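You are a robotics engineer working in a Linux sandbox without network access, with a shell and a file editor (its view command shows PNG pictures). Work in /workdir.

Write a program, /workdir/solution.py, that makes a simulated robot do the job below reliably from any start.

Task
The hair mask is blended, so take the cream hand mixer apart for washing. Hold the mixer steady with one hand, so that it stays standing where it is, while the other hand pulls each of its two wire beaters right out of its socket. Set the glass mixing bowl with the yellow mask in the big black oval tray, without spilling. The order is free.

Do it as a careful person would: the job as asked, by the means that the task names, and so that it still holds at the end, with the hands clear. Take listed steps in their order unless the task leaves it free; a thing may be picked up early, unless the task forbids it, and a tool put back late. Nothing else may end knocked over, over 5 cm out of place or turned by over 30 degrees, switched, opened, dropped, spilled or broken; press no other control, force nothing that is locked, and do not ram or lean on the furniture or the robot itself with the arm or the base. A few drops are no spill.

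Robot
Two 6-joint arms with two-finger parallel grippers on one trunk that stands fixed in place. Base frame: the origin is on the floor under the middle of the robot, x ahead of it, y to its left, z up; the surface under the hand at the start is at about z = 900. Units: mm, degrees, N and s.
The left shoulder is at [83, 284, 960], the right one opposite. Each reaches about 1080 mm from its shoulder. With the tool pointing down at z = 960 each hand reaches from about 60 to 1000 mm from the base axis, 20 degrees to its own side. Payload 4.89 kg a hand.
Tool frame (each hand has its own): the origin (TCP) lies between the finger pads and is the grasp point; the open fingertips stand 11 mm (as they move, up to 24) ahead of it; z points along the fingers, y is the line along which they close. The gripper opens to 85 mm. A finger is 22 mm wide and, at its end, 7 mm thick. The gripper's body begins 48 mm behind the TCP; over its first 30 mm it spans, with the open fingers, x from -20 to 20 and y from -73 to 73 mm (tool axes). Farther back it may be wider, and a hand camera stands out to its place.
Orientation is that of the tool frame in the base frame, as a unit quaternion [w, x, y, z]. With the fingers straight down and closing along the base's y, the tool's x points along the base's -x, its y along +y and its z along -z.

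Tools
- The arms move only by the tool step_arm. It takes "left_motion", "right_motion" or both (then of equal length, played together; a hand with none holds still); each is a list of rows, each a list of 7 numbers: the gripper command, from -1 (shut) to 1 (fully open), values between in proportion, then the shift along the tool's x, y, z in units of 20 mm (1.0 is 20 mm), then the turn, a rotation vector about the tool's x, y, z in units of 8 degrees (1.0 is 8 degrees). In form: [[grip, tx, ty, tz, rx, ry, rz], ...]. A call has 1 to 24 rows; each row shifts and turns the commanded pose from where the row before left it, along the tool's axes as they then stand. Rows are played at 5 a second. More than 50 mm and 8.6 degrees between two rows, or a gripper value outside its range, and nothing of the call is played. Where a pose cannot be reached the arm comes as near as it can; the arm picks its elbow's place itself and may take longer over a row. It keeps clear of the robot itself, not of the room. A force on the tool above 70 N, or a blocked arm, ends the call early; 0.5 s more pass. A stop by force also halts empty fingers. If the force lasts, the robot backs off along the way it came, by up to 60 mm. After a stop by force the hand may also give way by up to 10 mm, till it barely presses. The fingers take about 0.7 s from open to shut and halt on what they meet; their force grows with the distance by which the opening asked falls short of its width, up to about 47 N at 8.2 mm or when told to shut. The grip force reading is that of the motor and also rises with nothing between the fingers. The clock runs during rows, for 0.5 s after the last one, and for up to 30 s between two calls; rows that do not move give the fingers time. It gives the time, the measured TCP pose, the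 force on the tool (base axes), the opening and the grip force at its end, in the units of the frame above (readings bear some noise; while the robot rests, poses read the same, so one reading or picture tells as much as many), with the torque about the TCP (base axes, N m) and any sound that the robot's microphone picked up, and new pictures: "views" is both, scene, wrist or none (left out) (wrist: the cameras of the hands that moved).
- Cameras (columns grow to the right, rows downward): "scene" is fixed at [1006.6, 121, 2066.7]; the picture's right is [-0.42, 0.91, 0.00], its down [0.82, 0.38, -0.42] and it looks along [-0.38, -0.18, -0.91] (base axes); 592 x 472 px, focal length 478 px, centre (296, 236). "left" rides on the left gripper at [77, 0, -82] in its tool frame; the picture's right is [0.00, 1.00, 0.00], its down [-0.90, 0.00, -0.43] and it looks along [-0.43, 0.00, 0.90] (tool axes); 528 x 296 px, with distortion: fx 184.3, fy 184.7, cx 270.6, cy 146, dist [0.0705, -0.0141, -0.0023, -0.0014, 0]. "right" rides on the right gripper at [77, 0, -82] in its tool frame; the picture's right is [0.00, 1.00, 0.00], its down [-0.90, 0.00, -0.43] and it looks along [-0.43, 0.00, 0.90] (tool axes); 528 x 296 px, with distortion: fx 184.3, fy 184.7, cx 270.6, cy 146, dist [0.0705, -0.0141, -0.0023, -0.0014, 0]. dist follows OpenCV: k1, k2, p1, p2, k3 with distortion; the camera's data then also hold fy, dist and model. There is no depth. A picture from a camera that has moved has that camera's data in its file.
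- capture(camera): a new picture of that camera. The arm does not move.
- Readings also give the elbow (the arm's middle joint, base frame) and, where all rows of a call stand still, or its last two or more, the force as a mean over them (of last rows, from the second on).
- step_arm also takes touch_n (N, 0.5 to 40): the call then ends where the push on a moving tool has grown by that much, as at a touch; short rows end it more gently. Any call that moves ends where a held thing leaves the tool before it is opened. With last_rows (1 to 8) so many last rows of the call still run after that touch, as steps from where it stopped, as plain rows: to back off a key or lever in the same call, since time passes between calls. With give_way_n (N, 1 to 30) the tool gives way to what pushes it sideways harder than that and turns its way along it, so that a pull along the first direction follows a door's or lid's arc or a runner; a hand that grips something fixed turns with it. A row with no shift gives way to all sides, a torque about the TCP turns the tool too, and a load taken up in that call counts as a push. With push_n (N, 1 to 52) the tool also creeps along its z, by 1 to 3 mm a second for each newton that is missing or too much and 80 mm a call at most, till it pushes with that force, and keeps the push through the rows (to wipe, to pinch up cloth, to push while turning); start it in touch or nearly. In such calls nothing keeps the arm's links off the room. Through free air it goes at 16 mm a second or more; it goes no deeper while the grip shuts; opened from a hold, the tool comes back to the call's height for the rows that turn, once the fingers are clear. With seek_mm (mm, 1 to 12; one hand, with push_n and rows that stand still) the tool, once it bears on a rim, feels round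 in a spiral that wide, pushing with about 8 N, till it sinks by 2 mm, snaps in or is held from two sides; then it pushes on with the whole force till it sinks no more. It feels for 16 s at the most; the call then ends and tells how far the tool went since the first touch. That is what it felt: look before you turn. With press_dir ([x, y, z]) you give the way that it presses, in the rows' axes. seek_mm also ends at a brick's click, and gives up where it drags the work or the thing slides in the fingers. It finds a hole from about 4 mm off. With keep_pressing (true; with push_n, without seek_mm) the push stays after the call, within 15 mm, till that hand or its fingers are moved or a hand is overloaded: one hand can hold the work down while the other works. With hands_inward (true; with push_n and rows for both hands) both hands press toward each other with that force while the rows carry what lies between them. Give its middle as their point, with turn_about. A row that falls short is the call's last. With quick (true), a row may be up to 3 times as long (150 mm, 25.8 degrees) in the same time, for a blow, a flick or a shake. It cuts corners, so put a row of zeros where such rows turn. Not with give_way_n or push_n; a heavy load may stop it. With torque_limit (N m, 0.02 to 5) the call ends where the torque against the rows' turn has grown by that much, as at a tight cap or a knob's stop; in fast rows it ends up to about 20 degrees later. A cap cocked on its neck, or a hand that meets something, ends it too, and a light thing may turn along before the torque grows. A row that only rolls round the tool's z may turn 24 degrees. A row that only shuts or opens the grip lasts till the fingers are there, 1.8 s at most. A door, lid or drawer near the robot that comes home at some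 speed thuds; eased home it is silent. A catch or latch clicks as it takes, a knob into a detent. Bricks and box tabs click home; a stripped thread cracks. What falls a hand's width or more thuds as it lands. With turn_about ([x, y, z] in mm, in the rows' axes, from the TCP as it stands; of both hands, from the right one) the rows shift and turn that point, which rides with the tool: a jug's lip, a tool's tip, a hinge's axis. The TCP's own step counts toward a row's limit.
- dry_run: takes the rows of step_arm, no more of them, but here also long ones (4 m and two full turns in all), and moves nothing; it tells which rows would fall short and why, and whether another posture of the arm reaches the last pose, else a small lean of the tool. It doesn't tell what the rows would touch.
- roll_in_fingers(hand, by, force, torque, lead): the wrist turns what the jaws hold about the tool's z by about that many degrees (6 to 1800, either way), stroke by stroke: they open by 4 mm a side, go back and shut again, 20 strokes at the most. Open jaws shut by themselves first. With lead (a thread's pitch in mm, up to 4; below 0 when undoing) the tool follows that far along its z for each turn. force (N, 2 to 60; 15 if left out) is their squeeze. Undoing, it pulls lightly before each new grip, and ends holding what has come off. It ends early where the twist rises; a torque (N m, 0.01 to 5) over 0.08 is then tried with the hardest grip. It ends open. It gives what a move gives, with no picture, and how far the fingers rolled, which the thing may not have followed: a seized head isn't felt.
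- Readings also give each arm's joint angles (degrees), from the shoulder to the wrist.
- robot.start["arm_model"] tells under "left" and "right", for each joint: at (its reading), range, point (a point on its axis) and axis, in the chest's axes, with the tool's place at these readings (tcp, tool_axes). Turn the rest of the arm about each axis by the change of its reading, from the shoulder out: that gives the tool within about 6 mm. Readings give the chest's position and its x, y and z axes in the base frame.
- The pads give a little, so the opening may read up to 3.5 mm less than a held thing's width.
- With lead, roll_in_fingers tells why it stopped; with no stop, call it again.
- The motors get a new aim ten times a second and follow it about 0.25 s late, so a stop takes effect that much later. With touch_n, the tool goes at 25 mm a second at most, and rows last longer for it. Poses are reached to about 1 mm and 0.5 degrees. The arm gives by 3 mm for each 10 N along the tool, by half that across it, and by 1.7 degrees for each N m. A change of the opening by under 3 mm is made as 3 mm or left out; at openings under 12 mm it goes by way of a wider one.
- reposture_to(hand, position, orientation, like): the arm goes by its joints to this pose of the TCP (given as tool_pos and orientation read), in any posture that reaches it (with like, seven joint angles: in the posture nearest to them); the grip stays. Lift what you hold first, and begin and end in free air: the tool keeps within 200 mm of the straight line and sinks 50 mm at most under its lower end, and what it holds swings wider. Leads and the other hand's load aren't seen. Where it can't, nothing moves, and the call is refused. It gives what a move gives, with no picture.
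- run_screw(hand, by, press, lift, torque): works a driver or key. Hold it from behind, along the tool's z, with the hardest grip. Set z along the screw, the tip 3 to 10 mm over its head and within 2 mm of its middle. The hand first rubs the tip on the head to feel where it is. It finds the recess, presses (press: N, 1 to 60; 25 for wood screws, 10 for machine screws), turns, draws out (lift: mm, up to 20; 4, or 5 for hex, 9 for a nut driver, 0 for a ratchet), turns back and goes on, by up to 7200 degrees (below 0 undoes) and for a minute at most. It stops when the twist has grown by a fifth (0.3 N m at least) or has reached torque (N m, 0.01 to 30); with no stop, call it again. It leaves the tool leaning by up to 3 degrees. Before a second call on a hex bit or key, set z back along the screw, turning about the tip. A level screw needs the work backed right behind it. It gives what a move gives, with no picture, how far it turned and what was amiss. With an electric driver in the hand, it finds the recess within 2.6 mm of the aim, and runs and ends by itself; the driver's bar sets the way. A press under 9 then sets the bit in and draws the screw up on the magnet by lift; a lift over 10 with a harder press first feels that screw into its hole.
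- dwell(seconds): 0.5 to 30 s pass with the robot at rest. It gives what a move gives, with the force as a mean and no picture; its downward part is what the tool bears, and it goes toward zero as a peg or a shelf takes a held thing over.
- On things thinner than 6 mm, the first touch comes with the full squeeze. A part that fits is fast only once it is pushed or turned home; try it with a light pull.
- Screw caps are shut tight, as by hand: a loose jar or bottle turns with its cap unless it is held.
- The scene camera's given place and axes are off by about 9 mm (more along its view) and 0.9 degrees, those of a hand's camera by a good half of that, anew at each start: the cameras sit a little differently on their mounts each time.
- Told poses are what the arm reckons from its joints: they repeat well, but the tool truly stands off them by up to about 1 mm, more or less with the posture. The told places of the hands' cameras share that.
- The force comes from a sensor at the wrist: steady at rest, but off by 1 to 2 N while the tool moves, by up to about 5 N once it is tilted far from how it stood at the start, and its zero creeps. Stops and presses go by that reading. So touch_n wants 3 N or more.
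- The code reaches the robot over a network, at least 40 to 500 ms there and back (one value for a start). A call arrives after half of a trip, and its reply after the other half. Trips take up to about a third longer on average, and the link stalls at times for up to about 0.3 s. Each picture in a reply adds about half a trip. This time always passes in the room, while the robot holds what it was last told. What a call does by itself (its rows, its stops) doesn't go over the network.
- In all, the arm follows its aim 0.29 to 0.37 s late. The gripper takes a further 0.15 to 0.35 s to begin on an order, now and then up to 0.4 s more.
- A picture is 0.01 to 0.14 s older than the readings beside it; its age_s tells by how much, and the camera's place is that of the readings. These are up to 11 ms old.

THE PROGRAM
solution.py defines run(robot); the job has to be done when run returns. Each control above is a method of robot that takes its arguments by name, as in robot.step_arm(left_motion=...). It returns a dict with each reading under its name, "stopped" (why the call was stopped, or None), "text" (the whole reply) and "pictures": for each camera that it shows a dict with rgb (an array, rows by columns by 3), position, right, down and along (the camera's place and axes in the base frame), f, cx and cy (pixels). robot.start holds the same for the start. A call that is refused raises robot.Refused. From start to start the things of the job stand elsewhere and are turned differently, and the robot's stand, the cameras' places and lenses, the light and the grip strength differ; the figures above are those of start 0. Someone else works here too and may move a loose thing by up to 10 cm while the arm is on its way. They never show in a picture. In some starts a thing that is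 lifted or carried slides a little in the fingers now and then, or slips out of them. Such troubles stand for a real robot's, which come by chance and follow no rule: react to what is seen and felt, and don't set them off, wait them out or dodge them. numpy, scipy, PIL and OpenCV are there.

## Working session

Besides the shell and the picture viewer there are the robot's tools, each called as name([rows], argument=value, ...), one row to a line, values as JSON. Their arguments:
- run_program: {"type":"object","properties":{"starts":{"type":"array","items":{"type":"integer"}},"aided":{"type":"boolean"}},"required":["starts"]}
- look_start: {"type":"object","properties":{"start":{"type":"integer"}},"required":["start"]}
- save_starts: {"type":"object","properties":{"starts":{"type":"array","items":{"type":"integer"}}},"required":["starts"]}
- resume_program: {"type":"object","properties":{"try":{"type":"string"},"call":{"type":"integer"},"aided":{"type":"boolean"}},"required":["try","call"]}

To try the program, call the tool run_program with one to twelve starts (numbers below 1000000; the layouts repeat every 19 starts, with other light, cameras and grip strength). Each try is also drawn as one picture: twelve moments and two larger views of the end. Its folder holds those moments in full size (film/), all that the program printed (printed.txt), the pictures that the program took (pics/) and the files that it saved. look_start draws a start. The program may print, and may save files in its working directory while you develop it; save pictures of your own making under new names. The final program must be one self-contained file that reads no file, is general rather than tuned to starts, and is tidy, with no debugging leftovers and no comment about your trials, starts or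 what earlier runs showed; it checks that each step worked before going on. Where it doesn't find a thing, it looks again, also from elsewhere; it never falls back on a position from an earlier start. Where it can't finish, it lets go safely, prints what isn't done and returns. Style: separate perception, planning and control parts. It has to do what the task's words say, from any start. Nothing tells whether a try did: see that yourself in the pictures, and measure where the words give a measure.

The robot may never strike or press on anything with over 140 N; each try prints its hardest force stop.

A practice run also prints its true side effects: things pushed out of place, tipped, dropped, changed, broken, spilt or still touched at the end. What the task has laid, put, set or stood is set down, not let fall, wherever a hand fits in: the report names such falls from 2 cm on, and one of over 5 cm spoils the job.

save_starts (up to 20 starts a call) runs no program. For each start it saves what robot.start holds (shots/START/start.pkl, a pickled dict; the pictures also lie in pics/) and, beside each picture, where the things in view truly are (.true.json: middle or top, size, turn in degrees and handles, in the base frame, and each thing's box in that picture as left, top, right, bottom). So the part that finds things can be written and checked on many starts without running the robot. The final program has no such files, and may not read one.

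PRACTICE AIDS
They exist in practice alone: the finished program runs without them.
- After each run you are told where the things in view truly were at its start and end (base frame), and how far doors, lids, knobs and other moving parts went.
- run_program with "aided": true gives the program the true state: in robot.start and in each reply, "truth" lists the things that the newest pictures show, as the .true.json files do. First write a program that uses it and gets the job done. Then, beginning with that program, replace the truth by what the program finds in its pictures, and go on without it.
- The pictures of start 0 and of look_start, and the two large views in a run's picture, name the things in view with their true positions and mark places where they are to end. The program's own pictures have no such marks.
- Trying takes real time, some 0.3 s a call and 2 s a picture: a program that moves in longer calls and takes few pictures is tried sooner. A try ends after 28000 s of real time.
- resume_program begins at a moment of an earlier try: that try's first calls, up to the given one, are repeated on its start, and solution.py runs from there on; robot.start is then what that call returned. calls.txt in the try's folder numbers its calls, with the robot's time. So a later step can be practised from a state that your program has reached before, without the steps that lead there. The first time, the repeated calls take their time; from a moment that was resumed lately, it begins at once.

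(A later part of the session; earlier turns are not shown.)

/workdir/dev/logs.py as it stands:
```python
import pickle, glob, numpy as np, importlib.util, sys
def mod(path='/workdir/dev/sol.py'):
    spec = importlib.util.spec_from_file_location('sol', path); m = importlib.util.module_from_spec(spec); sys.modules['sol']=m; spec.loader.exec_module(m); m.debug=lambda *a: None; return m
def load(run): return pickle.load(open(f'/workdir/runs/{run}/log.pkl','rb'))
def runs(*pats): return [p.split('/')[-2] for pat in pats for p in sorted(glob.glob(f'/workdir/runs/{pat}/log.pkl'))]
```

```bash
cd /workdir/dev && cat src/5_*.py; cat hook.py; cat mkfaults.py
```

```text
# ======================================================================================
# The job
# ======================================================================================

HANDLE_OPENING, SHAFT_OPENING, RIM_OPENING = 55, 28, 36
CARRY_STRIDE, SLIDE_LIMIT = 28, 8
FRONT_LOOKOUT = 400


class Job:
    def __init__(self, robot):
        self.arms = Arms(robot)
        self.sight = Sight(robot, self.arms.width)
        self.lifting = set()  # the hands that have taken something into the air
        self.mixer = self.bowl = self.tray = None
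        self.laid = []  # the poses of the beaters on the counter
        self.failed_grips = []

    # ---- Finding things ----

    def look_from(self, hand, position, axes):
        self.arms.travel(hand, position, axes)
        return self.sight.look(hand)

    def overview(self, hand, place):
        return self.look_from(hand, *viewpoint(place, 420))

    def lookouts(self, last_seen):
        """Views in which to search, from the handy ones to a sweep of the whole counter."""
        yield self.sight.look("scene")
        for hand in SIDE:
            self.arms.park(hand)
        yield self.sight.look("scene")
        sweep = list(lattice((450, 700), (-450, -150, 150, 450)))
        for place in sweep if last_seen is None else [last_seen, *sweep]:
            hand = nearer_hand(place)
            view = self.overview(hand, place)
            self.arms.park(hand)
            yield view

    def search(self, finder, name, last_seen=None):
        for view in self.lookouts(last_seen):
            pose = finder(view)
            if pose is not None:
                return pose
        raise Trouble(f"the {name} was not found")

    def home_in(self, hand, name, guess, lookout, spot, measure):
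        """Looks from the lookout that goes with a thing's pose, until it is seen where expected."""
        for _ in range(6):
            view = self.look_from(hand, *lookout(guess))
            rough = spot(view)
            pose = None if rough is None else measure(view, rough)
            if pose is None:
                guess = self.search(spot, name, guess)
            elif view.eye.calibrated and apart(pose, guess) < 25:
                return pose, view
            else:
                guess = pose
        raise Trouble(f"the {name} could not be measured")

    def inspect_mixer(self, hand):
        """Measures the mixer from above its handle; gives the sides on which it sees a beater."""
        def lookout(pose):
            position, axes = handle_grasp(pose)
            return position + 90 * UP, axes

        self.mixer.pose, view = self.home_in(hand, "mixer", self.mixer.pose, lookout,
                                             spot_mixer, measure_mixer)
        return seated_beaters(view, self.mixer.pose)

    def inspect_bowl(self):
        hand = nearer_hand(self.bowl)

        def lookout(pose):
            return viewpoint(pose[:2] + 60 * unit(ARM_BASE[hand][:2] - pose[:2]), 400)

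        def measure(view, rough):
            return measure_bowl(view, standing_pose(rough, self.tray))

        self.bowl, _ = self.home_in(hand, "bowl", self.bowl, lookout, spot_bowl, measure)

    def survey_way(self, hand):
        """Looks over the counter between the bowl and the tray, from its front edge."""
        self.overview(hand, (FRONT_LOOKOUT, (self.bowl[1] + self.tray[1]) / 2))

    def survey_resting_area(self, hand):
        """Looks over the counter beyond the beaters' tips, and at what lies there."""
        view = self.overview(hand, placed((300, 160 * SIDE[hand], 0), self.mixer.pose))
        bowl = spot_bowl(view)
        if bowl is not None:
            self.bowl = bowl
        if self.laid:
            beater = measure_beater(view, self.laid[-1])
            if beater is not None:
                self.laid[-1] = beater

    def surroundings(self):
        obstacles = beater_obstacles(self.laid)
        if self.mixer is not None:
            obstacles += mixer_obstacles(self.mixer.pose)
        return Surroundings(self.sight.overviews, self.bowl, self.tray).including(obstacles)

    # ---- The beaters ----

    def take_out_beaters(self):
        self.mixer = Mixer(self.search(spot_mixer, "mixer"), list(SHAFT_SIDES))
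        self.bowl = self.search(spot_bowl, "bowl")
        self.tray = self.search(find_tray, "tray")
        holder = "right" if heading(self.mixer.pose[3])[1] > 0 else "left"
        puller = OTHER[holder]
        self.survey_way(holder)
        self.survey_resting_area(puller)
        self.inspect_mixer(holder)
        for _ in range(4):
            if self.hold_mixer(holder):
                while self.mixer.seated and self.move_beater(puller):
                    self.survey_resting_area(puller)
            self.arms.park(puller)
            self.let_go(holder)
            self.mixer.seated = self.inspect_mixer(holder)
            if not self.mixer.seated:
                return
        raise Trouble("a beater is still in its socket")

    def hold_mixer(self, hand):
        position, axes = handle_grasp(self.mixer.pose)
        self.arms.move(hand, position + 90 * UP, axes)
        self.arms.grip(hand, HANDLE_OPENING)
        self.arms.move(hand, position + 60 * UP, axes)
        return (self.arms.reach_in(hand, position, axes)
                and abs(self.arms.grip(hand, 0) - 2 * HANDLE_RADIUS) < 5)

    def move_beater(self, hand):
        """Pulls out the beater that is nearer to a resting place and lays it there."""
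        place = self.choose_resting_place(hand)
        side = min(self.mixer.seated, key=lambda y: apart(placed((0, y, 0), self.mixer.pose), place))
        pulled = self.grasp_shaft(hand, side) and self.pull(hand)
        if pulled:
            self.mixer.seated.remove(side)
            self.lower_beater(hand, place)
        self.let_go(hand)
        return pulled

    def choose_resting_place(self, hand):
        for place in plan_resting_places(self.surroundings(), self.mixer, self.bowl, self.tray):
            if self.arms.reaches(hand, [laying_pose(place)]):
                return place
        raise Trouble("there is no free place for a beater")

    def grasp_shaft(self, hand, side):
        """Aims by both hands' measurements of the mixer, and pinches the shaft from above."""
        position, axes = shaft_grasp(self.mixer.pose, side)
        view = self.look_from(hand, position + 75 * UP, axes)
        pose = measure_mixer(view, self.mixer.pose, self.mixer.seated, reach=(4, 4, 0, 1))
        if pose is not None and view.eye.calibrated and apart(pose, self.mixer.pose) < 7:
            position = (position + 2 * shaft_grasp(pose, side)[0]) / 3
        self.arms.grip(hand, SHAFT_OPENING)
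        self.arms.move(hand, position + 50 * UP, axes)
        return (self.arms.reach_in(hand, position, axes)
                and abs(self.arms.grip(hand, 0) - SHAFT_THICKNESS) < 3)

    def pull(self, hand):
        """Draws the beater along its shaft until it hangs free; tells whether it does."""
        along, at_rest = self.arms.axes(hand)[:, 0], self.arms.force(hand)
        for stroke in (56, 16, 16):
            goal = self.arms.position(hand) + stroke * along
            if not (self.arms.move(hand, goal, stride=4) and self.arms.holds_something(hand)):
                return False
            if abs((self.arms.force(hand) - at_rest) @ along) < 4:
                self.lifting.add(hand)
                return True
        return False

    def lower_beater(self, hand, place):
        position, axes = laying_pose(place)
        if self.arms.move_level(hand, position, axes):
            self.arms.move(hand, position + 16 * UP, axes, stride=25)
        if self.arms.holds_something(hand):
            self.laid.append(place)
        else:
            print("A beater slipped out of the fingers after it had come out of its socket.")

    # ---- The bowl ----

    def put_bowl_in_tray(self):
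        self.bowl = self.search(spot_bowl, "bowl") if self.bowl is None else self.bowl
        for _ in range(10):
            self.tray = self.search(find_tray, "tray", self.tray)
            self.inspect_bowl()
            if sits_in_tray(self.bowl, self.tray):
                return
            carrier = nearer_hand(self.tray)
            self.arms.park(OTHER[carrier])
            self.survey_way(carrier)
            carry = self.choose_carry(carrier)
            self.arms.park(OTHER[carry.hand])
            if self.grasp_bowl(carry):
                self.carry_bowl(carry)
            else:
                self.failed_grips.append(carry.grip)
            self.let_go(carry.hand)
            self.arms.park(carry.hand)
        raise Trouble("the bowl could not be brought into the tray")

    def choose_carry(self, carrier):
        """The best carry that is in reach; failing that, the other hand brings the bowl nearer."""
        surroundings = self.surroundings()
        route = plan_route(surroundings, self.bowl, self.tray)
        for hand, stretch in ((carrier, route), (OTHER[carrier], route[:9])):
            carries = plan_carries(surroundings, stretch, self.tray, hand)
            for carry in sorted(carries, key=lambda carry: self.failed_grips.count(carry.grip)):
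                samples = carry.poses[::len(carry.poses) // 16 + 1]
                if self.arms.reaches(hand, [rim_grasp(pose, carry.flip) for pose in samples]):
                    return carry
        raise Trouble("the bowl is out of reach")

    def grasp_bowl(self, carry):
        """Closes in on the rim, measuring it twice on the way, and pinches it."""
        hand, flip, yaw = carry.grip

        def target(distance):
            position, axes = rim_grasp(np.append(self.bowl[:3], yaw), flip)
            return position - distance * axes[:, 2], axes

        position, axes = target(0)
        if not self.arms.travel(hand, drawn_back(position, axes), axes):
            return False
        self.arms.grip(hand, RIM_OPENING)
        for go, distance in ((self.arms.move, 70), (self.arms.reach_in, 0)):
            pose = measure_bowl(self.sight.look(hand), self.bowl, reach=(8, 8, 0, 0))
            if pose is None:
                return False
            self.bowl = pose
            if not go(hand, *target(distance)):
                return False
        return holds_mask(self.sight.look(hand), self.bowl) and 1.5 < self.arms.grip(hand, 0) < 10

    def carry_bowl(self, carry):
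        """Carries the bowl leg by leg; stops where it has slid or where the tray has been moved."""
        hand = carry.hand

        def hanging():
            return pinched_bowl(self.arms.position(hand), self.arms.axes(hand), carry.flip)

        reference = mask_patch(self.sight.look(hand), hanging(), np.zeros((1, 3)))[0]
        self.lifting.add(hand)
        slide = 0
        for leg in carry.legs():
            high = leg[:, 2].max() > COUNTER + TRAY_HEIGHT
            if slide > SLIDE_LIMIT or (high and self.tray_has_moved()):
                break
            start = self.arms.position(hand)
            poses = [rim_grasp(pose + (0, 0, slide, 0), carry.flip) for pose in leg]
            arrived = self.arms.follow(hand, poses, stride=CARRY_STRIDE)
            view = self.sight.look(hand)
            slide = measure_slide(view, hanging(), self.arms.axes(hand)[:, 2], reference)
            if not arrived:
                if high and slide <= SLIDE_LIMIT:
                    self.arms.move_level(hand, start, stride=CARRY_STRIDE)
                break
        self.bowl = standing_pose(hanging(), self.tray)

    def tray_has_moved(self):
        tray = find_tray(self.sight.look("scene"))
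        return tray is not None and apart(tray, self.tray) > 25

    # ---- Letting go ----

    def let_go(self, hand):
        """Sets down what the hand has in the air, opens the fingers and draws them back."""
        if hand in self.lifting and self.arms.holds_something(hand):
            self.arms.touch_down(hand, self.arms.position(hand)[2] - COUNTER - 15)
        self.lifting.discard(hand)
        if self.arms.opening[hand] == 0:
            self.arms.grip(hand, min(self.arms.width(hand) + 27, OPEN))
        self.arms.withdraw(hand)

    def stand_down(self):
        for hand in SIDE:
            self.let_go(hand)
        for hand in SIDE:
            self.arms.park(hand)

    def check_mixer(self):
        if self.mixer is not None:
            pose = self.search(spot_mixer, "standing mixer", self.mixer.pose)
            if apart(pose, self.mixer.pose) > 45 or heading(pose[3]) @ heading(self.mixer.pose[3]) < 0.9:
                raise Trouble("it has been pushed or turned")


def run(robot):
    job = Job(robot)
    for name, part in [("take the beaters out", job.take_out_beaters),
                       ("set the bowl in the tray", job.put_bowl_in_tray),
                       ("leave the mixer where it stood", job.check_mixer)]:
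        try:
            part()
        except (Trouble, robot.Refused) as reason:
            print(f"Not done: {name} ({reason}).")
        job.stand_down()


# ---- development only ----
import pickle as _pickle, traceback as _tb
np.set_printoptions(precision=1, suppress=True, linewidth=200)
_dbg = None
def debug(*a):
    global _dbg
    _dbg = _dbg or open("dbg.txt", "w")
    print(*a, file=_dbg, flush=True)
_sup = []; _all = []
_refine = ContourFit.refine
def _r(self, *a, **k):
    out = _refine(self, *a, **k); _sup[:] = [round(float(v), 2) for v in out[1]]; _all.append(out[1].mean()); return out
ContourFit.refine = _r
def _wrap(name):
    f = globals()[name]
    def g(*a, **k):
        _sup[:] = []; out = f(*a, **k); debug(name, out, _sup or ""); return out
    globals()[name] = g
for _n in "spot_mixer measure_mixer seated_beaters spot_bowl measure_bowl measure_slide measure_beater find_tray".split(): _wrap(_n)
_cal = Eye.calibrate
def _c(self, picture):
    _all[:] = []; _cal(self, picture); debug("      cal %.2f" % max(_all), self.mount)
Eye.calibrate = _c
def _wrapm(name, show=lambda o: o):
    f = getattr(Job, name)
    def g(*a, **k):
        out = f(*a, **k); debug(name, show(out)); return out
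    setattr(Job, name, g)
_wrapm("choose_resting_place")
_wrapm("choose_carry", lambda o: (o.grip, [(np.round(l[-1]).astype(int).tolist(), int(l[:, 2].max())) for l in o.legs()]))
class _Spy:
    def __init__(s, r): s._r = r; s.start = r.start; s.Refused = r.Refused; s.log = [("start", {}, r.start)]
    def __getattr__(s, n):
        def call(**k):
            L = getattr(s._r, n)(**k); s.log.append((n, k, L))
            if n == "step_arm":
                for h in ("left", "right"):
                    if h + "_motion" in k:
                        debug("   #%d" % (len(s.log) - 1), h, len(k[h + "_motion"]), "t", L["clock"], L[h + "_tool_pos"], "F", L[h + "_ft_force"], "w", L[h + "_width"], (L["stopped"] or "")[:90])
            elif n == "capture": debug("   #%d" % (len(s.log) - 1), "capture", k["camera"])
            else: debug("   #%d" % (len(s.log) - 1), n, L["text"][:100])
            return L
        return call
_run = run
def run(robot):
    spy = _Spy(robot)
    try: _run(spy)
    finally: _pickle.dump(spy.log, open("log.pkl", "wb"))
_maps = []
def _draw(sur, routes=(), places=()):
    im = np.zeros(GRID.shape[:2] + (3,), np.uint8) + 230
    im[sur.clearance(2) < 0] = (200, 200, 120); im[sur.clearance(20) < 0] = (230, 150, 80); im[sur.clearance(55) < 0] = (200, 40, 40)
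    im = cv2.resize(im, None, fx=3, fy=3, interpolation=cv2.INTER_NEAREST)
    P = lambda p: (int((p[1] + 805) * .3), int((p[0] - 95) * .3))
    for r in routes:
        for p in r: cv2.circle(im, P(p), 25, (0, 0, 255) if len(p) < 3 or p[2] < 925 else (0, 160, 0), 1)
    for p in places: cv2.line(im, P(placed((-22, 0, 0), p)), P(placed((146, 0, 0), p)), (0, 0, 0), 5)
    _maps.append(im[::-1, ::-1, ::-1]); cv2.imwrite("maps.png", np.hstack(_maps))
_crp, _cc = Job.choose_resting_place, Job.choose_carry
def _crp2(self, hand):
    out = _crp(self, hand); sur = self.surroundings()
    _draw(sur, [plan_route(sur, self.bowl, self.tray)], [out]); return out
def _cc2(self, hand):
    out = _cc(self, hand); sur = self.surroundings(); _draw(sur, out.legs(), self.laid)
    route = out.poses[:, :2]
    debug("gaps", sur.gaps(BOWL_PARTS)[cell_of(route)].astype(int), "edge", sur.from_edge[cell_of(route)].min())
    debug("yaws", out.poses[:, 3].astype(int))
    debug("hand", np.array([hand_gaps(sur, route[i:i + 1], out.hand, out.poses[i, 3], out.flip)[0] for i in range(len(route))]).astype(int))
    return out
Job.choose_resting_place, Job.choose_carry = _crp2, _cc2
import pickle,sys
plan=dict(a.split('=') for a in sys.argv[1:])
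keys={}
for n,f in plan.items():
    st=pickle.load(open(f'/workdir/shots/{n}/start.pkl','rb'))
    keys[tuple(round(float(v),1) for v in st['pictures']['scene']['position'])]=f
src='''
_FAULTS = %r
_run2 = run
def _once(name, owner, fn, nth=1):
    f = getattr(owner, name); n = [0]
    def g(*a, **k):
        n[0] += 1
        if n[0] == nth:
            debug("FAULT in", name); return fn(f, *a, **k)
        return f(*a, **k)
    setattr(owner, name, g)
def run(robot):
    fault = _FAULTS.get(tuple(round(float(v), 1) for v in robot.start["pictures"]["scene"]["position"]))
    debug("fault", fault)
    if fault == "guess":
        def a(f, self, hand): self.mixer.pose = self.mixer.pose + (70, -70, 0, 25); return f(self, hand)
        def b(f, self): self.bowl = self.bowl + (-70, 70, 0, 0); return f(self)
        _once("inspect_mixer", Job, a); _once("inspect_bowl", Job, b)
    if fault == "late":
        def a(f, self, hand): self.mixer.pose = self.mixer.pose + (60, -40, 0, 0); return f(self, hand)
        def b(f, self, carry): self.bowl = self.bowl + (-50, 40, 0, 0); return f(self, carry)
        _once("hold_mixer", Job, a); _once("grasp_bowl", Job, b)
    if fault in ("slipout", "sliphigh"):
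        f0 = Arms.follow; n = [0]
        def g(self, hand, points, stride=45, **o):
            if stride == 28:
                n[0] += 1
                if n[0] == (3 if fault == "slipout" else 7):
                    debug("FAULT slip"); k = len(points) // 2 + 1
                    f0(self, hand, points[:k], stride); self.grip(hand, 30); self.opening[hand] = 30
                    self.move(hand, self.position(hand) - 25 * self.axes(hand)[:, 2]); self.grip(hand, 0); return False
            return f0(self, hand, points, stride, **o)
        Arms.follow = g
    if fault == "relay":
        f0 = Arms.reaches
        Arms.reaches = lambda self, hand, poses: False if hand == "right" and poses[0][0][0] > 440 and poses[0][0][1] > 200 else f0(self, hand, poses)
    if fault == "noscene":
        for name in ("spot_mixer", "spot_bowl", "find_tray"):
            globals()[name] = (lambda f: lambda view: None if view.picture["position"][2] > 1800 else f(view))(globals()[name])
    if fault == "miss":
        def a(f, self, hand, side): return f(self, hand, side + 19 * np.sign(side))
        _once("grasp_shaft", Job, a, 2)
    if fault == "tray":
        def a(f, self): return True
        _once("tray_has_moved", Job, a)
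    if fault == "weak":
        f0 = Job.pull; n = [0]
        def g(self, hand):
            n[0] += 1
            if n[0] == 1: debug("FAULT no pull"); return False
            return f0(self, hand)
        Job.pull = g
    if fault == "beater":
        def a(f, self, hand, place):
            self.arms.move_level(hand, laying_pose(place)[0]); self.arms.grip(hand, 30); self.arms.grip(hand, 0); return f(self, hand, place)
        _once("lower_beater", Job, a)
    _run2(robot)
''' % keys
open('/workdir/solution.py','a').write(src)
```

run_program(starts=[5007,5005,5004,41,40,37,5003,5010], aided=true)

```text
start 5007: the program ran to its end; ended at 173 s after 90 calls; force stops 0; side effects: none; picture: runs/017_start5007/film.png
truly, at the start (base frame, mm): hand mixer middle [554.0, 167.0, 988.0], turned -88.0 degrees; glass mixing bowl middle [591.0, 347.0, 937.0], turned -95.0 degrees; black tray top [758.0, -324.0, 904.0], turned -28.0 degrees; left beater middle [524.0, 292.0, 1051.0], turned 90.0 degrees; right beater middle [567.0, 292.0, 1051.0], turned 90.0 degrees; mixer eject button middle [545.0, 103.0, 1044.0], slid to -0.0 (shut 0.0, open 7.0); mixer speed slider middle [542.0, 101.0, 1001.0], slid to -0.0 (shut 0.0, open 24.0); green lid of the storage pot middle [555.0, 535.0, 962.0], turned -84.0 degrees; white storage pot middle [555.0, 535.0, 933.0], turned -84.0 degrees
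truly, at the end (base frame, mm): hand mixer middle [552.0, 168.0, 988.0], turned -90.0 degrees; left mixer spindle middle [522.0, 218.0, 1051.0], turned to -0.0 degrees (shut 0.0, open 360.0); right mixer spindle middle [565.0, 218.0, 1051.0], turned to 0.0 degrees (shut 0.0, open 360.0); glass mixing bowl middle [750.0, -331.0, 941.0], turned -85.0 degrees; black tray top [758.0, -324.0, 904.0], turned -28.0 degrees; green lid of the storage pot middle [555.0, 535.0, 962.0], turned -84.0 degrees; right beater middle [397.0, 601.0, 912.0], turned -162.0 degrees; left beater middle [323.0, 521.0, 912.0], turned -22.0 degrees; white storage pot middle [555.0, 535.0, 933.0], turned -84.0 degrees; spoon middle [585.0, 705.0, 909.0], turned -82.0 degrees; silicone spatula middle [518.0, 810.0, 906.0], turned -87.0 degrees; comb middle [310.0, -310.0, 902.0], turned -95.0 degrees
truly, parts that move: mixer eject button slides from 0 (shut) to 7 (open) mm: -0 at the start, -0 to -0 on the way, -0 at the end; mixer speed slider slides from 0 (shut) to 24 (open) mm: -0 at the start, -0 to -0 on the way, -0 at the end; left mixer spindle turns from 0 (shut) to 360 (open) degrees: -0 at the start, -0 to -0 on the way, -0 at the end; right mixer spindle turns from 0 (shut) to 360 (open) degrees: 0 at the start, 0 to 0 on the way, 0 at the end

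start 5005: the program ran to its end; ended at 156 s after 92 calls; force stops 0; side effects: none; picture: runs/017_start5005/film.png
truly, at the start (base frame, mm): hand mixer middle [554.0, 167.0, 988.0], turned -88.0 degrees; left mixer spindle middle [524.0, 217.0, 1051.0], turned to -0.0 degrees (shut 0.0, open 360.0); glass mixing bowl middle [629.0, 342.0, 937.0], turned -94.0 degrees; black tray top [758.0, -324.0, 904.0], turned -28.0 degrees; left beater middle [524.0, 292.0, 1051.0], turned 90.0 degrees; right beater middle [567.0, 292.0, 1051.0], turned 90.0 degrees; mixer eject button middle [545.0, 103.0, 1044.0], slid to -0.0 (shut 0.0, open 7.0); mixer speed slider middle [542.0, 101.0, 1001.0], slid to -0.0 (shut 0.0, open 24.0); green lid of the storage pot middle [555.0, 535.0, 962.0], turned -84.0 degrees; white storage pot middle [555.0, 535.0, 933.0], turned -84.0 degrees; comb middle [310.0, -310.0, 902.0], turned -95.0 degrees; brown lid of the conditioner jar middle [790.0, 423.0, 987.0], turned 120.0 degrees
truly, at the end (base frame, mm): hand mixer middle [554.0, 168.0, 988.0], turned -90.0 degrees; left mixer spindle middle [524.0, 218.0, 1051.0], turned to -0.2 degrees (shut 0.0, open 360.0); right mixer spindle middle [567.0, 218.0, 1051.0], turned to 0.2 degrees (shut 0.0, open 360.0); glass mixing bowl middle [776.0, -302.0, 941.0], turned -44.0 degrees; black tray top [758.0, -324.0, 904.0], turned -28.0 degrees; green lid of the storage pot middle [555.0, 535.0, 962.0], turned -84.0 degrees; right beater middle [398.0, 572.0, 912.0], turned -161.0 degrees; left beater middle [323.0, 512.0, 912.0], turned -16.0 degrees; white storage pot middle [555.0, 535.0, 933.0], turned -84.0 degrees; spoon middle [585.0, 705.0, 909.0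], turned -82.0 degrees; silicone spatula middle [518.0, 810.0, 906.0], turned -87.0 degrees; comb middle [310.0, -310.0, 902.0], turned -95.0 degrees
truly, parts that move: left mixer spindle turns from 0 (shut) to 360 (open) degrees: -0 at the start, -0.2 to -0 on the way, -0.2 at the end; mixer eject button slides from 0 (shut) to 7 (open) mm: -0 at the start, -0 to -0 on the way, -0 at the end; mixer speed slider slides from 0 (shut) to 24 (open) mm: -0 at the start, -0 to -0 on the way, -0 at the end; right mixer spindle turns from 0 (shut) to 360 (open) degrees: 0 at the start, 0 to 0.2 on the way, 0.2 at the end; microwave door turns from 0 (shut) to 100 (open) degrees: 0 at the start, 0 to 0 on the way, 0 at the end

start 5004: the program ran to its end; ended at 163 s after 92 calls; force stops 0; side effects: none; picture: runs/017_start5004/film.png
truly, at the start (base frame, mm): hand mixer middle [554.0, 167.0, 988.0], turned -88.0 degrees; left mixer spindle middle [524.0, 217.0, 1051.0], turned to -0.0 degrees (shut 0.0, open 360.0); right mixer spindle middle [567.0, 217.0, 1051.0], turned to 0.0 degrees (shut 0.0, open 360.0); glass mixing bowl middle [623.0, 351.0, 937.0], turned -87.0 degrees; black tray top [758.0, -324.0, 904.0], turned -28.0 degrees; right beater middle [567.0, 292.0, 1051.0], turned 90.0 degrees; left beater middle [524.0, 292.0, 1051.0], turned 90.0 degrees; green lid of the storage pot middle [555.0, 535.0, 962.0], turned -84.0 degrees; white storage pot middle [555.0, 535.0, 933.0], turned -84.0 degrees; mixer eject button middle [545.0, 103.0, 1044.0], slid to -0.0 (shut 0.0, open 7.0); brown lid of the conditioner jar middle [790.0, 423.0, 987.0], turned 120.0 degrees; mixer speed slider middle [542.0, 101.0, 1001.0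], slid to -0.0 (shut 0.0, open 24.0); jar of deep conditioner middle [790.0, 423.0, 945.0], turned 120.0 degrees; spoon middle [585.0, 705.0, 909.0], turned -82.0 degrees
truly, at the end (base frame, mm): hand mixer middle [553.0, 167.0, 988.0], turned -90.0 degrees; left mixer spindle middle [523.0, 218.0, 1051.0], turned to -0.0 degrees (shut 0.0, open 360.0); right mixer spindle middle [566.0, 217.0, 1051.0], turned to 0.0 degrees (shut 0.0, open 360.0); glass mixing bowl middle [733.0, -324.0, 941.0], turned -47.0 degrees; black tray top [758.0, -324.0, 904.0], turned -28.0 degrees; green lid of the storage pot middle [555.0, 535.0, 962.0], turned -84.0 degrees; right beater middle [398.0, 565.0, 912.0], turned -161.0 degrees; left beater middle [325.0, 511.0, 912.0], turned -19.0 degrees; white storage pot middle [555.0, 535.0, 933.0], turned -84.0 degrees; spoon middle [585.0, 705.0, 909.0], turned -82.0 degrees; silicone spatula middle [518.0, 810.0, 906.0], turned -87.0 degrees; comb middle [310.0, -310.0, 902.0], turned -95.0 degrees
truly, parts that move: left mixer spindle turns from 0 (shut) to 360 (open) degrees: -0 at the start, -0 to -0 on the way, -0 at the end; right mixer spindle turns from 0 (shut) to 360 (open) degrees: 0 at the start, 0 to 0 on the way, 0 at the end; mixer eject button slides from 0 (shut) to 7 (open) mm: -0 at the start, -0 to -0 on the way, -0 at the end; mixer speed slider slides from 0 (shut) to 24 (open) mm: -0 at the start, -0 to -0 on the way, -0 at the end; microwave door turns from 0 (shut) to 100 (open) degrees: 0 at the start, 0 to 0 on the way, 0 at the end

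start 41: the program ran to its end; ended at 170 s after 91 calls; force stops 0; side effects: none; picture: runs/017_start41/film.png
truly, at the start (base frame, mm): hand mixer middle [604.0, 167.0, 988.0], turned -88.0 degrees; left mixer spindle middle [574.0, 217.0, 1051.0], turned to -0.0 degrees (shut 0.0, open 360.0); right mixer spindle middle [617.0, 217.0, 1051.0], turned to 0.0 degrees (shut 0.0, open 360.0); glass mixing bowl middle [662.0, 339.0, 937.0], turned -172.0 degrees; black tray top [808.0, -324.0, 904.0], turned -28.0 degrees; left beater middle [574.0, 292.0, 1051.0], turned 90.0 degrees; right beater middle [617.0, 292.0, 1051.0], turned 90.0 degrees; green lid of the storage pot middle [605.0, 535.0, 962.0], turned -84.0 degrees; white storage pot middle [605.0, 535.0, 933.0], turned -84.0 degrees; brown lid of the conditioner jar middle [840.0, 423.0, 987.0], turned 120.0 degrees; mixer eject button middle [595.0, 103.0, 1044.0], slid to -0.0 (shut 0.0, open 7.0); jar of deep conditioner middle [840.0, 423.0, 945.0], turned 120.0 degrees; spoon middle [635.0, 705.0, 909.0], turned -82.0 degrees; mixer speed slider middle [592.0, 101.0, 1001.0], slid to -0.0 (shut 0.0, open 24.0); silicone spatula middle [568.0, 810.0, 906.0], turned -87.0 degrees; measuring jug middle [815.0, 725.0, 972.0], turned -125.0 degrees
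truly, at the end (base frame, mm): hand mixer middle [603.0, 168.0, 988.0], turned -90.0 degrees; left mixer spindle middle [573.0, 218.0, 1051.0], turned to -0.1 degrees (shut 0.0, open 360.0); right mixer spindle middle [616.0, 218.0, 1051.0], turned to 0.1 degrees (shut 0.0, open 360.0); glass mixing bowl middle [800.0, -340.0, 941.0], turned -157.0 degrees; black tray top [808.0, -324.0, 904.0], turned -28.0 degrees; right beater middle [447.0, 573.0, 912.0], turned -161.0 degrees; green lid of the storage pot middle [605.0, 535.0, 962.0], turned -84.0 degrees; left beater middle [375.0, 512.0, 912.0], turned -18.0 degrees; white storage pot middle [605.0, 535.0, 933.0], turned -84.0 degrees; spoon middle [635.0, 705.0, 909.0], turned -82.0 degrees; silicone spatula middle [568.0, 810.0, 906.0], turned -87.0 degrees; comb middle [360.0, -310.0, 902.0], turned -95.0 degrees
truly, parts that move: left mixer spindle turns from 0 (shut) to 360 (open) degrees: -0 at the start, -0.1 to -0 on the way, -0.1 at the end; right mixer spindle turns from 0 (shut) to 360 (open) degrees: 0 at the start, 0 to 0.1 on the way, 0.1 at the end; mixer eject button slides from 0 (shut) to 7 (open) mm: -0 at the start, -0 to -0 on the way, -0 at the end; mixer speed slider slides from 0 (shut) to 24 (open) mm: -0 at the start, -0 to -0 on the way, -0 at the end; microwave door turns from 0 (shut) to 100 (open) degrees: 0 at the start, 0 to 0 on the way, 0 at the end

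start 40: the program ran to its end; ended at 161 s after 90 calls; force stops 0; side effects: none; picture: runs/017_start40/film.png
truly, at the start (base frame, mm): hand mixer middle [554.0, 167.0, 988.0], turned -88.0 degrees; left mixer spindle middle [524.0, 217.0, 1051.0], turned to -0.0 degrees (shut 0.0, open 360.0); glass mixing bowl middle [572.0, 334.0, 937.0], turned -94.0 degrees; black tray top [758.0, -324.0, 904.0], turned -28.0 degrees; left beater middle [524.0, 292.0, 1051.0], turned 90.0 degrees; right beater middle [567.0, 292.0, 1051.0], turned 90.0 degrees; mixer eject button middle [545.0, 103.0, 1044.0], slid to -0.0 (shut 0.0, open 7.0); mixer speed slider middle [542.0, 101.0, 1001.0], slid to -0.0 (shut 0.0, open 24.0); green lid of the storage pot middle [555.0, 535.0, 962.0], turned -84.0 degrees; white storage pot middle [555.0, 535.0, 933.0], turned -84.0 degrees
truly, at the end (base frame, mm): hand mixer middle [554.0, 168.0, 988.0], turned -89.0 degrees; left mixer spindle middle [523.0, 218.0, 1051.0], turned to -0.1 degrees (shut 0.0, open 360.0); right mixer spindle middle [566.0, 218.0, 1051.0], turned to 0.1 degrees (shut 0.0, open 360.0); glass mixing bowl middle [745.0, -324.0, 941.0], turned -66.0 degrees; black tray top [758.0, -324.0, 904.0], turned -28.0 degrees; green lid of the storage pot middle [555.0, 535.0, 962.0], turned -84.0 degrees; right beater middle [401.0, 606.0, 912.0], turned -164.0 degrees; left beater middle [324.0, 524.0, 912.0], turned -19.0 degrees; white storage pot middle [555.0, 535.0, 933.0], turned -84.0 degrees; spoon middle [585.0, 705.0, 909.0], turned -82.0 degrees; silicone spatula middle [518.0, 810.0, 906.0], turned -87.0 degrees; comb middle [310.0, -310.0, 902.0], turned -95.0 degrees
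truly, parts that move: left mixer spindle turns from 0 (shut) to 360 (open) degrees: -0 at the start, -0.1 to -0 on the way, -0.1 at the end; mixer eject button slides from 0 (shut) to 7 (open) mm: -0 at the start, -0 to -0 on the way, -0 at the end; mixer speed slider slides from 0 (shut) to 24 (open) mm: -0 at the start, -0 to -0 on the way, -0 at the end; right mixer spindle turns from 0 (shut) to 360 (open) degrees: 0 at the start, 0 to 0.1 on the way, 0.1 at the end; microwave door turns from 0 (shut) to 100 (open) degrees: 0 at the start, 0 to 0 on the way, 0 at the end

start 37: the program ran to its end; ended at 153 s after 88 calls; force stops 0; side effects: none; picture: runs/017_start37/film.png
truly, at the start (base frame, mm): hand mixer middle [554.0, 167.0, 988.0], turned -88.0 degrees; right mixer spindle middle [567.0, 217.0, 1051.0], turned to 0.0 degrees (shut 0.0, open 360.0); glass mixing bowl middle [512.0, 363.0, 937.0], turned -83.0 degrees; black tray top [758.0, -324.0, 904.0], turned -28.0 degrees; green lid of the storage pot middle [555.0, 535.0, 962.0], turned -84.0 degrees; white storage pot middle [555.0, 535.0, 933.0], turned -84.0 degrees; right beater middle [567.0, 292.0, 1051.0], turned 90.0 degrees; left beater middle [524.0, 292.0, 1051.0], turned 90.0 degrees; mixer eject button middle [545.0, 103.0, 1044.0], slid to -0.0 (shut 0.0, open 7.0); spoon middle [585.0, 705.0, 909.0], turned -82.0 degrees; mixer speed slider middle [542.0, 101.0, 1001.0], slid to -0.0 (shut 0.0, open 24.0); brown lid of the conditioner jar middle [790.0, 423.0, 987.0], turned 120.0 degrees; measuring jug middle [765.0, 725.0, 972.0], turned -125.0 degrees; silicone spatula middle [518.0, 810.0, 906.0], turned -87.0 degrees; jar of deep conditioner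 middle [790.0, 423.0, 945.0], turned 120.0 degrees; lid middle [905.0, 565.0, 974.0], turned -80.0 degrees
truly, at the end (base frame, mm): hand mixer middle [555.0, 168.0, 988.0], turned -89.0 degrees; left mixer spindle middle [524.0, 218.0, 1051.0], turned to -0.0 degrees (shut 0.0, open 360.0); glass mixing bowl middle [780.0, -306.0, 941.0], turned -72.0 degrees; black tray top [758.0, -324.0, 904.0], turned -28.0 degrees; green lid of the storage pot middle [555.0, 535.0, 962.0], turned -84.0 degrees; right beater middle [396.0, 575.0, 912.0], turned -160.0 degrees; left beater middle [321.0, 516.0, 912.0], turned -18.0 degrees; white storage pot middle [555.0, 535.0, 933.0], turned -84.0 degrees; spoon middle [585.0, 705.0, 909.0], turned -82.0 degrees; silicone spatula middle [518.0, 810.0, 906.0], turned -87.0 degrees; comb middle [310.0, -310.0, 902.0], turned -95.0 degrees
truly, parts that move: right mixer spindle turns from 0 (shut) to 360 (open) degrees: 0 at the start, 0 to 0 on the way, 0 at the end; mixer eject button slides from 0 (shut) to 7 (open) mm: -0 at the start, -0 to -0 on the way, -0 at the end; mixer speed slider slides from 0 (shut) to 24 (open) mm: -0 at the start, -0 to -0 on the way, -0 at the end; left mixer spindle turns from 0 (shut) to 360 (open) degrees: -0 at the start, -0 to -0 on the way, -0 at the end; microwave door turns from 0 (shut) to 100 (open) degrees: 0 at the start, 0 to 0 on the way, 0 at the end

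start 5003: the program ran to its end; ended at 155 s after 95 calls; force stops 0; side effects: none; picture: runs/017_start5003/film.png
truly, at the start (base frame, mm): hand mixer middle [554.0, 167.0, 988.0], turned -88.0 degrees; glass mixing bowl middle [622.0, 348.0, 937.0], turned 92.0 degrees; black tray top [758.0, -324.0, 904.0], turned -28.0 degrees; left beater middle [524.0, 292.0, 1051.0], turned 90.0 degrees; right beater middle [567.0, 292.0, 1051.0], turned 90.0 degrees; mixer eject button middle [545.0, 103.0, 1044.0], slid to -0.0 (shut 0.0, open 7.0); mixer speed slider middle [542.0, 101.0, 1001.0], slid to -0.0 (shut 0.0, open 24.0); green lid of the storage pot middle [555.0, 535.0, 962.0], turned -84.0 degrees; white storage pot middle [555.0, 535.0, 933.0], turned -84.0 degrees; brown lid of the conditioner jar middle [790.0, 423.0, 987.0], turned 120.0 degrees
truly, at the end (base frame, mm): hand mixer middle [554.0, 167.0, 988.0], turned -89.0 degrees; left mixer spindle middle [524.0, 217.0, 1051.0], turned to -0.0 degrees (shut 0.0, open 360.0); right mixer spindle middle [567.0, 217.0, 1051.0], turned to 0.0 degrees (shut 0.0, open 360.0); glass mixing bowl middle [756.0, -317.0, 941.0], turned -138.0 degrees; black tray top [758.0, -324.0, 904.0], turned -28.0 degrees; green lid of the storage pot middle [555.0, 535.0, 962.0], turned -84.0 degrees; right beater middle [400.0, 600.0, 912.0], turned -162.0 degrees; left beater middle [324.0, 513.0, 912.0], turned -17.0 degrees; white storage pot middle [555.0, 535.0, 933.0], turned -84.0 degrees; spoon middle [585.0, 705.0, 909.0], turned -82.0 degrees; silicone spatula middle [518.0, 810.0, 906.0], turned -87.0 degrees; comb middle [310.0, -310.0, 902.0], turned -95.0 degrees
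truly, parts that move: mixer eject button slides from 0 (shut) to 7 (open) mm: -0 at the start, -0 to -0 on the way, -0 at the end; mixer speed slider slides from 0 (shut) to 24 (open) mm: -0 at the start, -0 to -0 on the way, -0 at the end; left mixer spindle turns from 0 (shut) to 360 (open) degrees: -0 at the start, -0 to -0 on the way, -0 at the end; right mixer spindle turns from 0 (shut) to 360 (open) degrees: 0 at the start, 0 to 0 on the way, 0 at the end; microwave door turns from 0 (shut) to 100 (open) degrees: 0 at the start, 0 to 0 on the way, 0 at the end

start 5010: the program ran to its end; ended at 152 s after 90 calls; force stops 0; side effects: none; picture: runs/017_start5010/film.png
truly, at the start (base frame, mm): hand mixer middle [604.0, 167.0, 988.0], turned -88.0 degrees; glass mixing bowl middle [629.0, 358.0, 937.0], turned -87.0 degrees; black tray top [808.0, -324.0, 904.0], turned -28.0 degrees; mixer eject button middle [595.0, 103.0, 1044.0], slid to -0.0 (shut 0.0, open 7.0); left beater middle [574.0, 292.0, 1051.0], turned 90.0 degrees; right beater middle [617.0, 292.0, 1051.0], turned 90.0 degrees; green lid of the storage pot middle [605.0, 535.0, 962.0], turned -84.0 degrees; comb middle [360.0, -310.0, 902.0], turned -95.0 degrees; white storage pot middle [605.0, 535.0, 933.0], turned -84.0 degrees
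truly, at the end (base frame, mm): hand mixer middle [603.0, 168.0, 988.0], turned -90.0 degrees; left mixer spindle middle [573.0, 218.0, 1051.0], turned to -0.0 degrees (shut 0.0, open 360.0); right mixer spindle middle [616.0, 218.0, 1051.0], turned to 0.0 degrees (shut 0.0, open 360.0); glass mixing bowl middle [805.0, -332.0, 941.0], turned -78.0 degrees; black tray top [808.0, -324.0, 904.0], turned -28.0 degrees; right beater middle [447.0, 560.0, 912.0], turned -161.0 degrees; green lid of the storage pot middle [605.0, 535.0, 962.0], turned -84.0 degrees; left beater middle [376.0, 504.0, 912.0], turned -17.0 degrees; white storage pot middle [605.0, 535.0, 933.0], turned -84.0 degrees; spoon middle [635.0, 705.0, 909.0], turned -82.0 degrees; silicone spatula middle [568.0, 810.0, 906.0], turned -87.0 degrees; comb middle [360.0, -310.0, 902.0], turned -95.0 degrees
truly, parts that move: mixer eject button slides from 0 (shut) to 7 (open) mm: -0 at the start, -0 to -0 on the way, -0 at the end; mixer speed slider slides from 0 (shut) to 24 (open) mm: -0 at the start, -0 to -0 on the way, -0 at the end; left mixer spindle turns from 0 (shut) to 360 (open) degrees: -0 at the start, -0 to -0 on the way, -0 at the end; right mixer spindle turns from 0 (shut) to 360 (open) degrees: 0 at the start, 0 to 0 on the way, 0 at the end; top right kitchen unit drawer slides from 0 (shut) to 475 (open) mm: 0 at the start, 0 to 0 on the way, 0 at the end; microwave door turns from 0 (shut) to 100 (open) degrees: 0 at the start, 0 to 0 on the way, 0 at the end
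```

```bash
cd /workdir/dev && python summ.py '017*'; for r in /workdir/runs/017_*; do echo $r; grep -E "^(choose_carry|yaws|hand|gaps)" $r/dbg.txt | cut -c1-420; done
```

```text
017_start37 calls 89 carries 1 slides 1.0 1.0 1.5 1.5 0 0 | cal 0.65 | seated ['[21.5, -21.5] [0.65, 0.6]', '[] [0.14, 0.34]'] | gap [44] | None [] | stops [] | short 0 | reach 0 | leant 0 | pan -44.1 | places [('320', '450'), ('400', '510')] | top 954 | moved {} | 
017_start40 calls 91 carries 1 slides 0 1.0 0.0 0.5 1.0 2.0 2.0 | cal 0.53 | seated ['[21.5, -21.5] [0.54, 0.47]', '[] [0.1, 0.28]'] | gap [44] | None [] | stops [] | short 0 | reach 0 | leant 0 | pan -45.7 | places [('320', '460'), ('400', '540')] | top 954 | moved {} | 
017_start41 calls 92 carries 1 slides 1.0 4.0 7.0 5.5 6.0 6.5 4.0 | cal 0.57 | seated ['[21.5, -21.5] [0.54, 0.5]', '[] [0.14, 0.26]'] | gap [43] | None [] | stops [] | short 1 | reach 0 | leant 0 | pan -43.2 | places [('370', '450'), ('450', '510')] | top 954 | moved {} | 
017_start5003 calls 96 carries 1 slides 0 2.5 2.0 3.0 2.5 2.0 1.0 | cal 0.64 | seated ['[21.5, -21.5] [0.62, 0.59]', '[] [0.16, 0.23]'] | gap [37] | None [] | stops [] | short 0 | reach 4 | leant 0 | pan -44.8 | places [('320', '450'), ('400', '540')] | top 954 | moved {} | 
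017_start5004 calls 93 carries 1 slides 0.5 3.5 2.5 2.5 3.5 3.0 1.0 | cal 0.49 | seated ['[21.5, -21.5] [0.52, 0.49]', '[] [0.08, 0.2]'] | gap [37] | None [] | stops [] | short 0 | reach 0 | leant 0 | pan -46.8 | places [('320', '450'), ('400', '500')] | top 954 | moved {'mixer speed slider': (22, array([-3.,  1.,  0.]))} | 
017_start5005 calls 93 carries 1 slides 1.0 0.5 2.5 1.0 1.5 0.5 0.0 | cal 0.57 | seated ['[21.5, -21.5] [0.63, 0.61]', '[] [0.13, 0.2]'] | gap [37] | None [] | stops [] | short 0 | reach 0 | leant 0 | pan -44.4 | places [('320', '450'), ('400', '510')] | top 954 | moved {} | 
017_start5007 calls 91 carries 1 slides 0 1.0 1.0 0.5 1.5 1.0 1.0 | cal 0.64 | seated ['[21.5, -21.5] [0.5, 0.48]', '[] [0.23, 0.21]'] | gap [44] | None [] | stops [] | short 0 | reach 0 | leant 0 | pan -44.5 | places [('320', '460'), ('400', '540')] | top 954 | moved {} | 
017_start5010 calls 91 carries 1 slides 1.0 1.5 3.5 2.0 2.5 1.5 2.5 | cal 0.56 | seated ['[21.5, -21.5] [0.48, 0.59]', '[] [0.18, 0.12]'] | gap [44] | None [] | stops [] | short 0 | reach 0 | leant 0 | pan -43.0 | places [('370', '450'), ('450', '500')] | top 954 | moved {} | 
/workdir/runs/017_start37
choose_carry (('right', 1, np.float64(220.0)), [([513, 362, 915, 220], 915), ([376, 276, 915, 230], 915), ([390, 112, 915, 230], 915), ([460, -33, 915, 230], 915), ([656, -246, 919, 230], 954), ([777, -310, 919, 230], 919)])
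gaps [ 37  40  51  47  44  47  53  55  53  48  47  48  53  53  47  48  56  47  51  51  51  61  82  87 101 117 127 147 168 181 183 189 199 211 217 214 208 197 195 177] edge 150.0
yaws [220 220 220 220 220 230 230 230 230 230 230 230 230 230 230 230 230 230 230 230 230 230 230 230 230 230 230 230 230 230 230 230 230 230 230 230 230 230 230 230]
hand [ 59  76  79  64  52  73  68  66  77  96 116 137 158 183 179 187 177 160 142 135 120 102  75  70  64  65  68  73  82  96 105 124 145 167 179 182 156 139 133 129]
/workdir/runs/017_start40
choose_carry (('right', 1, np.float64(190.0)), [([572, 334, 915, 190], 915), ([438, 338, 915, 220], 915), ([370, 193, 915, 230], 915), ([417, 33, 915, 230], 915), ([460, -23, 915, 230], 915), ([670, -258, 919, 220], 954), ([742, -326, 919, 220], 919)])
gaps [  9  38  47  47  47  50  51  45  44  47  51  60  50  47  47  50  47  47  47  53  51  45  51  51  55  78  84  99 117 137 136 137 141 149 154 167 171 181 178 171 181 186] edge 150.0
yaws [190 190 190 190 200 210 210 220 220 230 230 230 230 230 230 230 230 230 230 230 230 230 230 230 230 230 230 220 220 220 220 220 220 220 220 220 220 220 220 220 220 220]
hand [ 55  70  75  67  59  61  51  59  48  70  66  67  86 106 126 147 171 176 183 184 163 140 119 109  89  61  53  51  43  43  42  44  47  59  67  87  97 117 139 160 174 176]
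/workdir/runs/017_start41
choose_carry (('right', 1, np.float64(190.0)), [([662, 338, 915, 190], 915), ([513, 353, 915, 190], 915), ([420, 219, 915, 210], 915), ([445, 53, 915, 210], 915), ([510, -45, 915, 210], 915), ([727, -273, 919, 210], 954), ([797, -342, 919, 210], 919)])
gaps [ 28  43  47  47  47  47  50  47  45  44  44  47  51  50  47  47  50  47  43  47  48  56  47  51  53  55  69  94 101 117 137 154 162 178 197 201 199 189 183 173 178 178 181 177] edge 150.0
yaws [190 190 190 190 190 190 190 190 190 200 200 210 210 210 210 210 210 210 210 210 210 210 210 210 210 210 210 210 210 210 210 210 210 210 210 210 210 210 210 210 210 210 210 210]
hand [ 35  58  62  75  98  83  59  59  50  62  48  59  52  60  77  95 114 136 160 182 197 191 173 154 140 134 120 101 101 102 109 122 130 148 168 188 195 210 228 248 238 212 186 170]
/workdir/runs/017_start5003
choose_carry (('right', 1, np.float64(190.0)), [([621, 348, 915, 190], 915), ([461, 341, 915, 240], 915), ([380, 208, 915, 240], 915), ([408, 45, 915, 290], 915), ([440, -43, 915, 320], 915), ([638, -258, 919, 320], 954), ([760, -317, 919, 320], 919)])
gaps [ 34  43  38  37  37  40  44  39  44  44  45  51  53  47  47  47  47  50  47  48  53  47  51  51  65  81 100 101  91  83  79  79  83  91 103 111 125 140 157 167 187 187 187 181] edge 150.0
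yaws [190 200 210 220 230 240 240 240 240 240 240 240 240 240 240 240 240 250 260 270 280 290 300 310 320 320 320 320 320 320 320 320 320 320 320 320 320 320 320 320 320 320 320 320]
hand [ 39  41  21  17  26  34  39  62  78 105 107 103 111 129 148 161 165 161 149 149 136  91  67  58  60  48  48  57  77  97 118 130 154 179 205 218 224 204 185 176 159 154 159 165]
/workdir/runs/017_start5004
choose_carry (('right', 1, np.float64(190.0)), [([623, 351, 915, 190], 915), ([459, 349, 915, 230], 915), ([370, 213, 915, 230], 915), ([397, 50, 915, 230], 915), ([440, -35, 915, 230], 915), ([639, -249, 919, 230], 954), ([733, -326, 919, 230], 919)])
gaps [ 28  43  38  37  37  40  47  47  44  44  45  51  60  53  47  47  50  47  50  47  50  47  47  44  53  78  91  95 106 118 128 135 150 167 177 182 195 203 197 195 192 185 187] edge 140.0
yaws [190 200 210 220 220 230 230 230 230 230 230 230 230 230 230 230 230 230 230 230 230 230 230 230 230 230 230 230 230 230 230 230 230 230 230 230 230 230 230 230 230 230 230]
hand [ 39  41  36  36  39  52  58  72  91  83  77  73  73  90 110 131 152 174 183 179 187 168 150 135 121  94  80  73  61  56  59  64  77  94 114 124 145 167 191 203 191 174 148]
/workdir/runs/017_start5005
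choose_carry (('right', 1, np.float64(190.0)), [([631, 341, 915, 190], 915), ([466, 356, 915, 240], 915), ([380, 217, 915, 240], 915), ([404, 52, 915, 240], 915), ([464, -24, 915, 240], 915), ([676, -236, 919, 240], 954), ([774, -305, 919, 240], 919)])
gaps [ 28  37  40  37  37  38  43  51  45  44  45  47  56  48  47  47  47  50  47  47  53  51  45  51  53  55  65  79  97 107 127 147 167 172 176 186 198 208 205 201 199 193 181] edge 160.0
yaws [190 200 210 220 220 230 240 240 240 240 240 240 240 240 240 240 240 240 240 240 240 240 240 240 240 240 240 240 240 240 240 240 240 240 240 240 240 240 240 240 240 240 240]
hand [ 31  27  24  23  26  38  43  60  78  97 109 104 104 122 141 159 163 170 167 175 166 146 126 106  89  82  71  67  67  67  64  65  75  90  99 119 140 161 173 153 129 117 116]
/workdir/runs/017_start5007
choose_carry (('right', 1, np.float64(190.0)), [([591, 348, 915, 190], 915), ([444, 334, 915, 220], 915), ([370, 190, 915, 220], 915), ([419, 31, 915, 220], 915), ([461, -51, 916, 220], 916), ([673, -261, 919, 200], 954), ([744, -330, 919, 200], 919)])
gaps [ 31  47  47  47  50  56  47  44  44  45  51  60  53  47  47  50  47  47  47  53  51  45  51  51  61  78  87 101 109 122 122 125 127 136 147 162 177 181 178 178 173 183] edge 150.0
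yaws [190 190 190 190 200 210 210 220 220 220 220 220 220 220 220 220 220 220 220 220 220 220 220 220 220 220 220 210 210 200 200 200 200 200 200 200 200 200 200 200 200 200]
hand [ 55  65  82  71  62  65  57  65  55  48  43  42  58  78  99 121 144 169 190 197 179 156 135 114  94  74  55  54  48  52  43  39  41  50  61  77  97 107 129 152 174 188]
/workdir/runs/017_start5010
choose_carry (('right', 1, np.float64(200.0)), [([628, 359, 915, 200], 915), ([480, 320, 915, 200], 915), ([420, 174, 915, 210], 915), ([476, 20, 915, 210], 915), ([492, -72, 917, 210], 916), ([683, -263, 919, 210], 954), ([802, -332, 919, 210], 919)])
gaps [ 38  47  47  47  50  51  45  44  44  45  51  53  47  47  48  53  51  47  50  47  47  44  51  65  89 100 103 109 113 125 140 157 167 187 205 217 213 209 207 207 198 191 181] edge 150.0
yaws [200 200 200 200 200 200 200 200 200 210 210 210 210 210 210 210 210 210 210 210 210 210 210 210 210 210 210 210 210 210 210 210 210 210 210 210 210 210 210 210 210 210 210]
hand [ 57  76  93  95  80  75  68  64  49  60  53  58  74  92 111 130 155 177 198 197 183 166 149 130 102  84  80  80  83  93 109 128 138 158 178 198 208 228 229 216 189 176 170]
```

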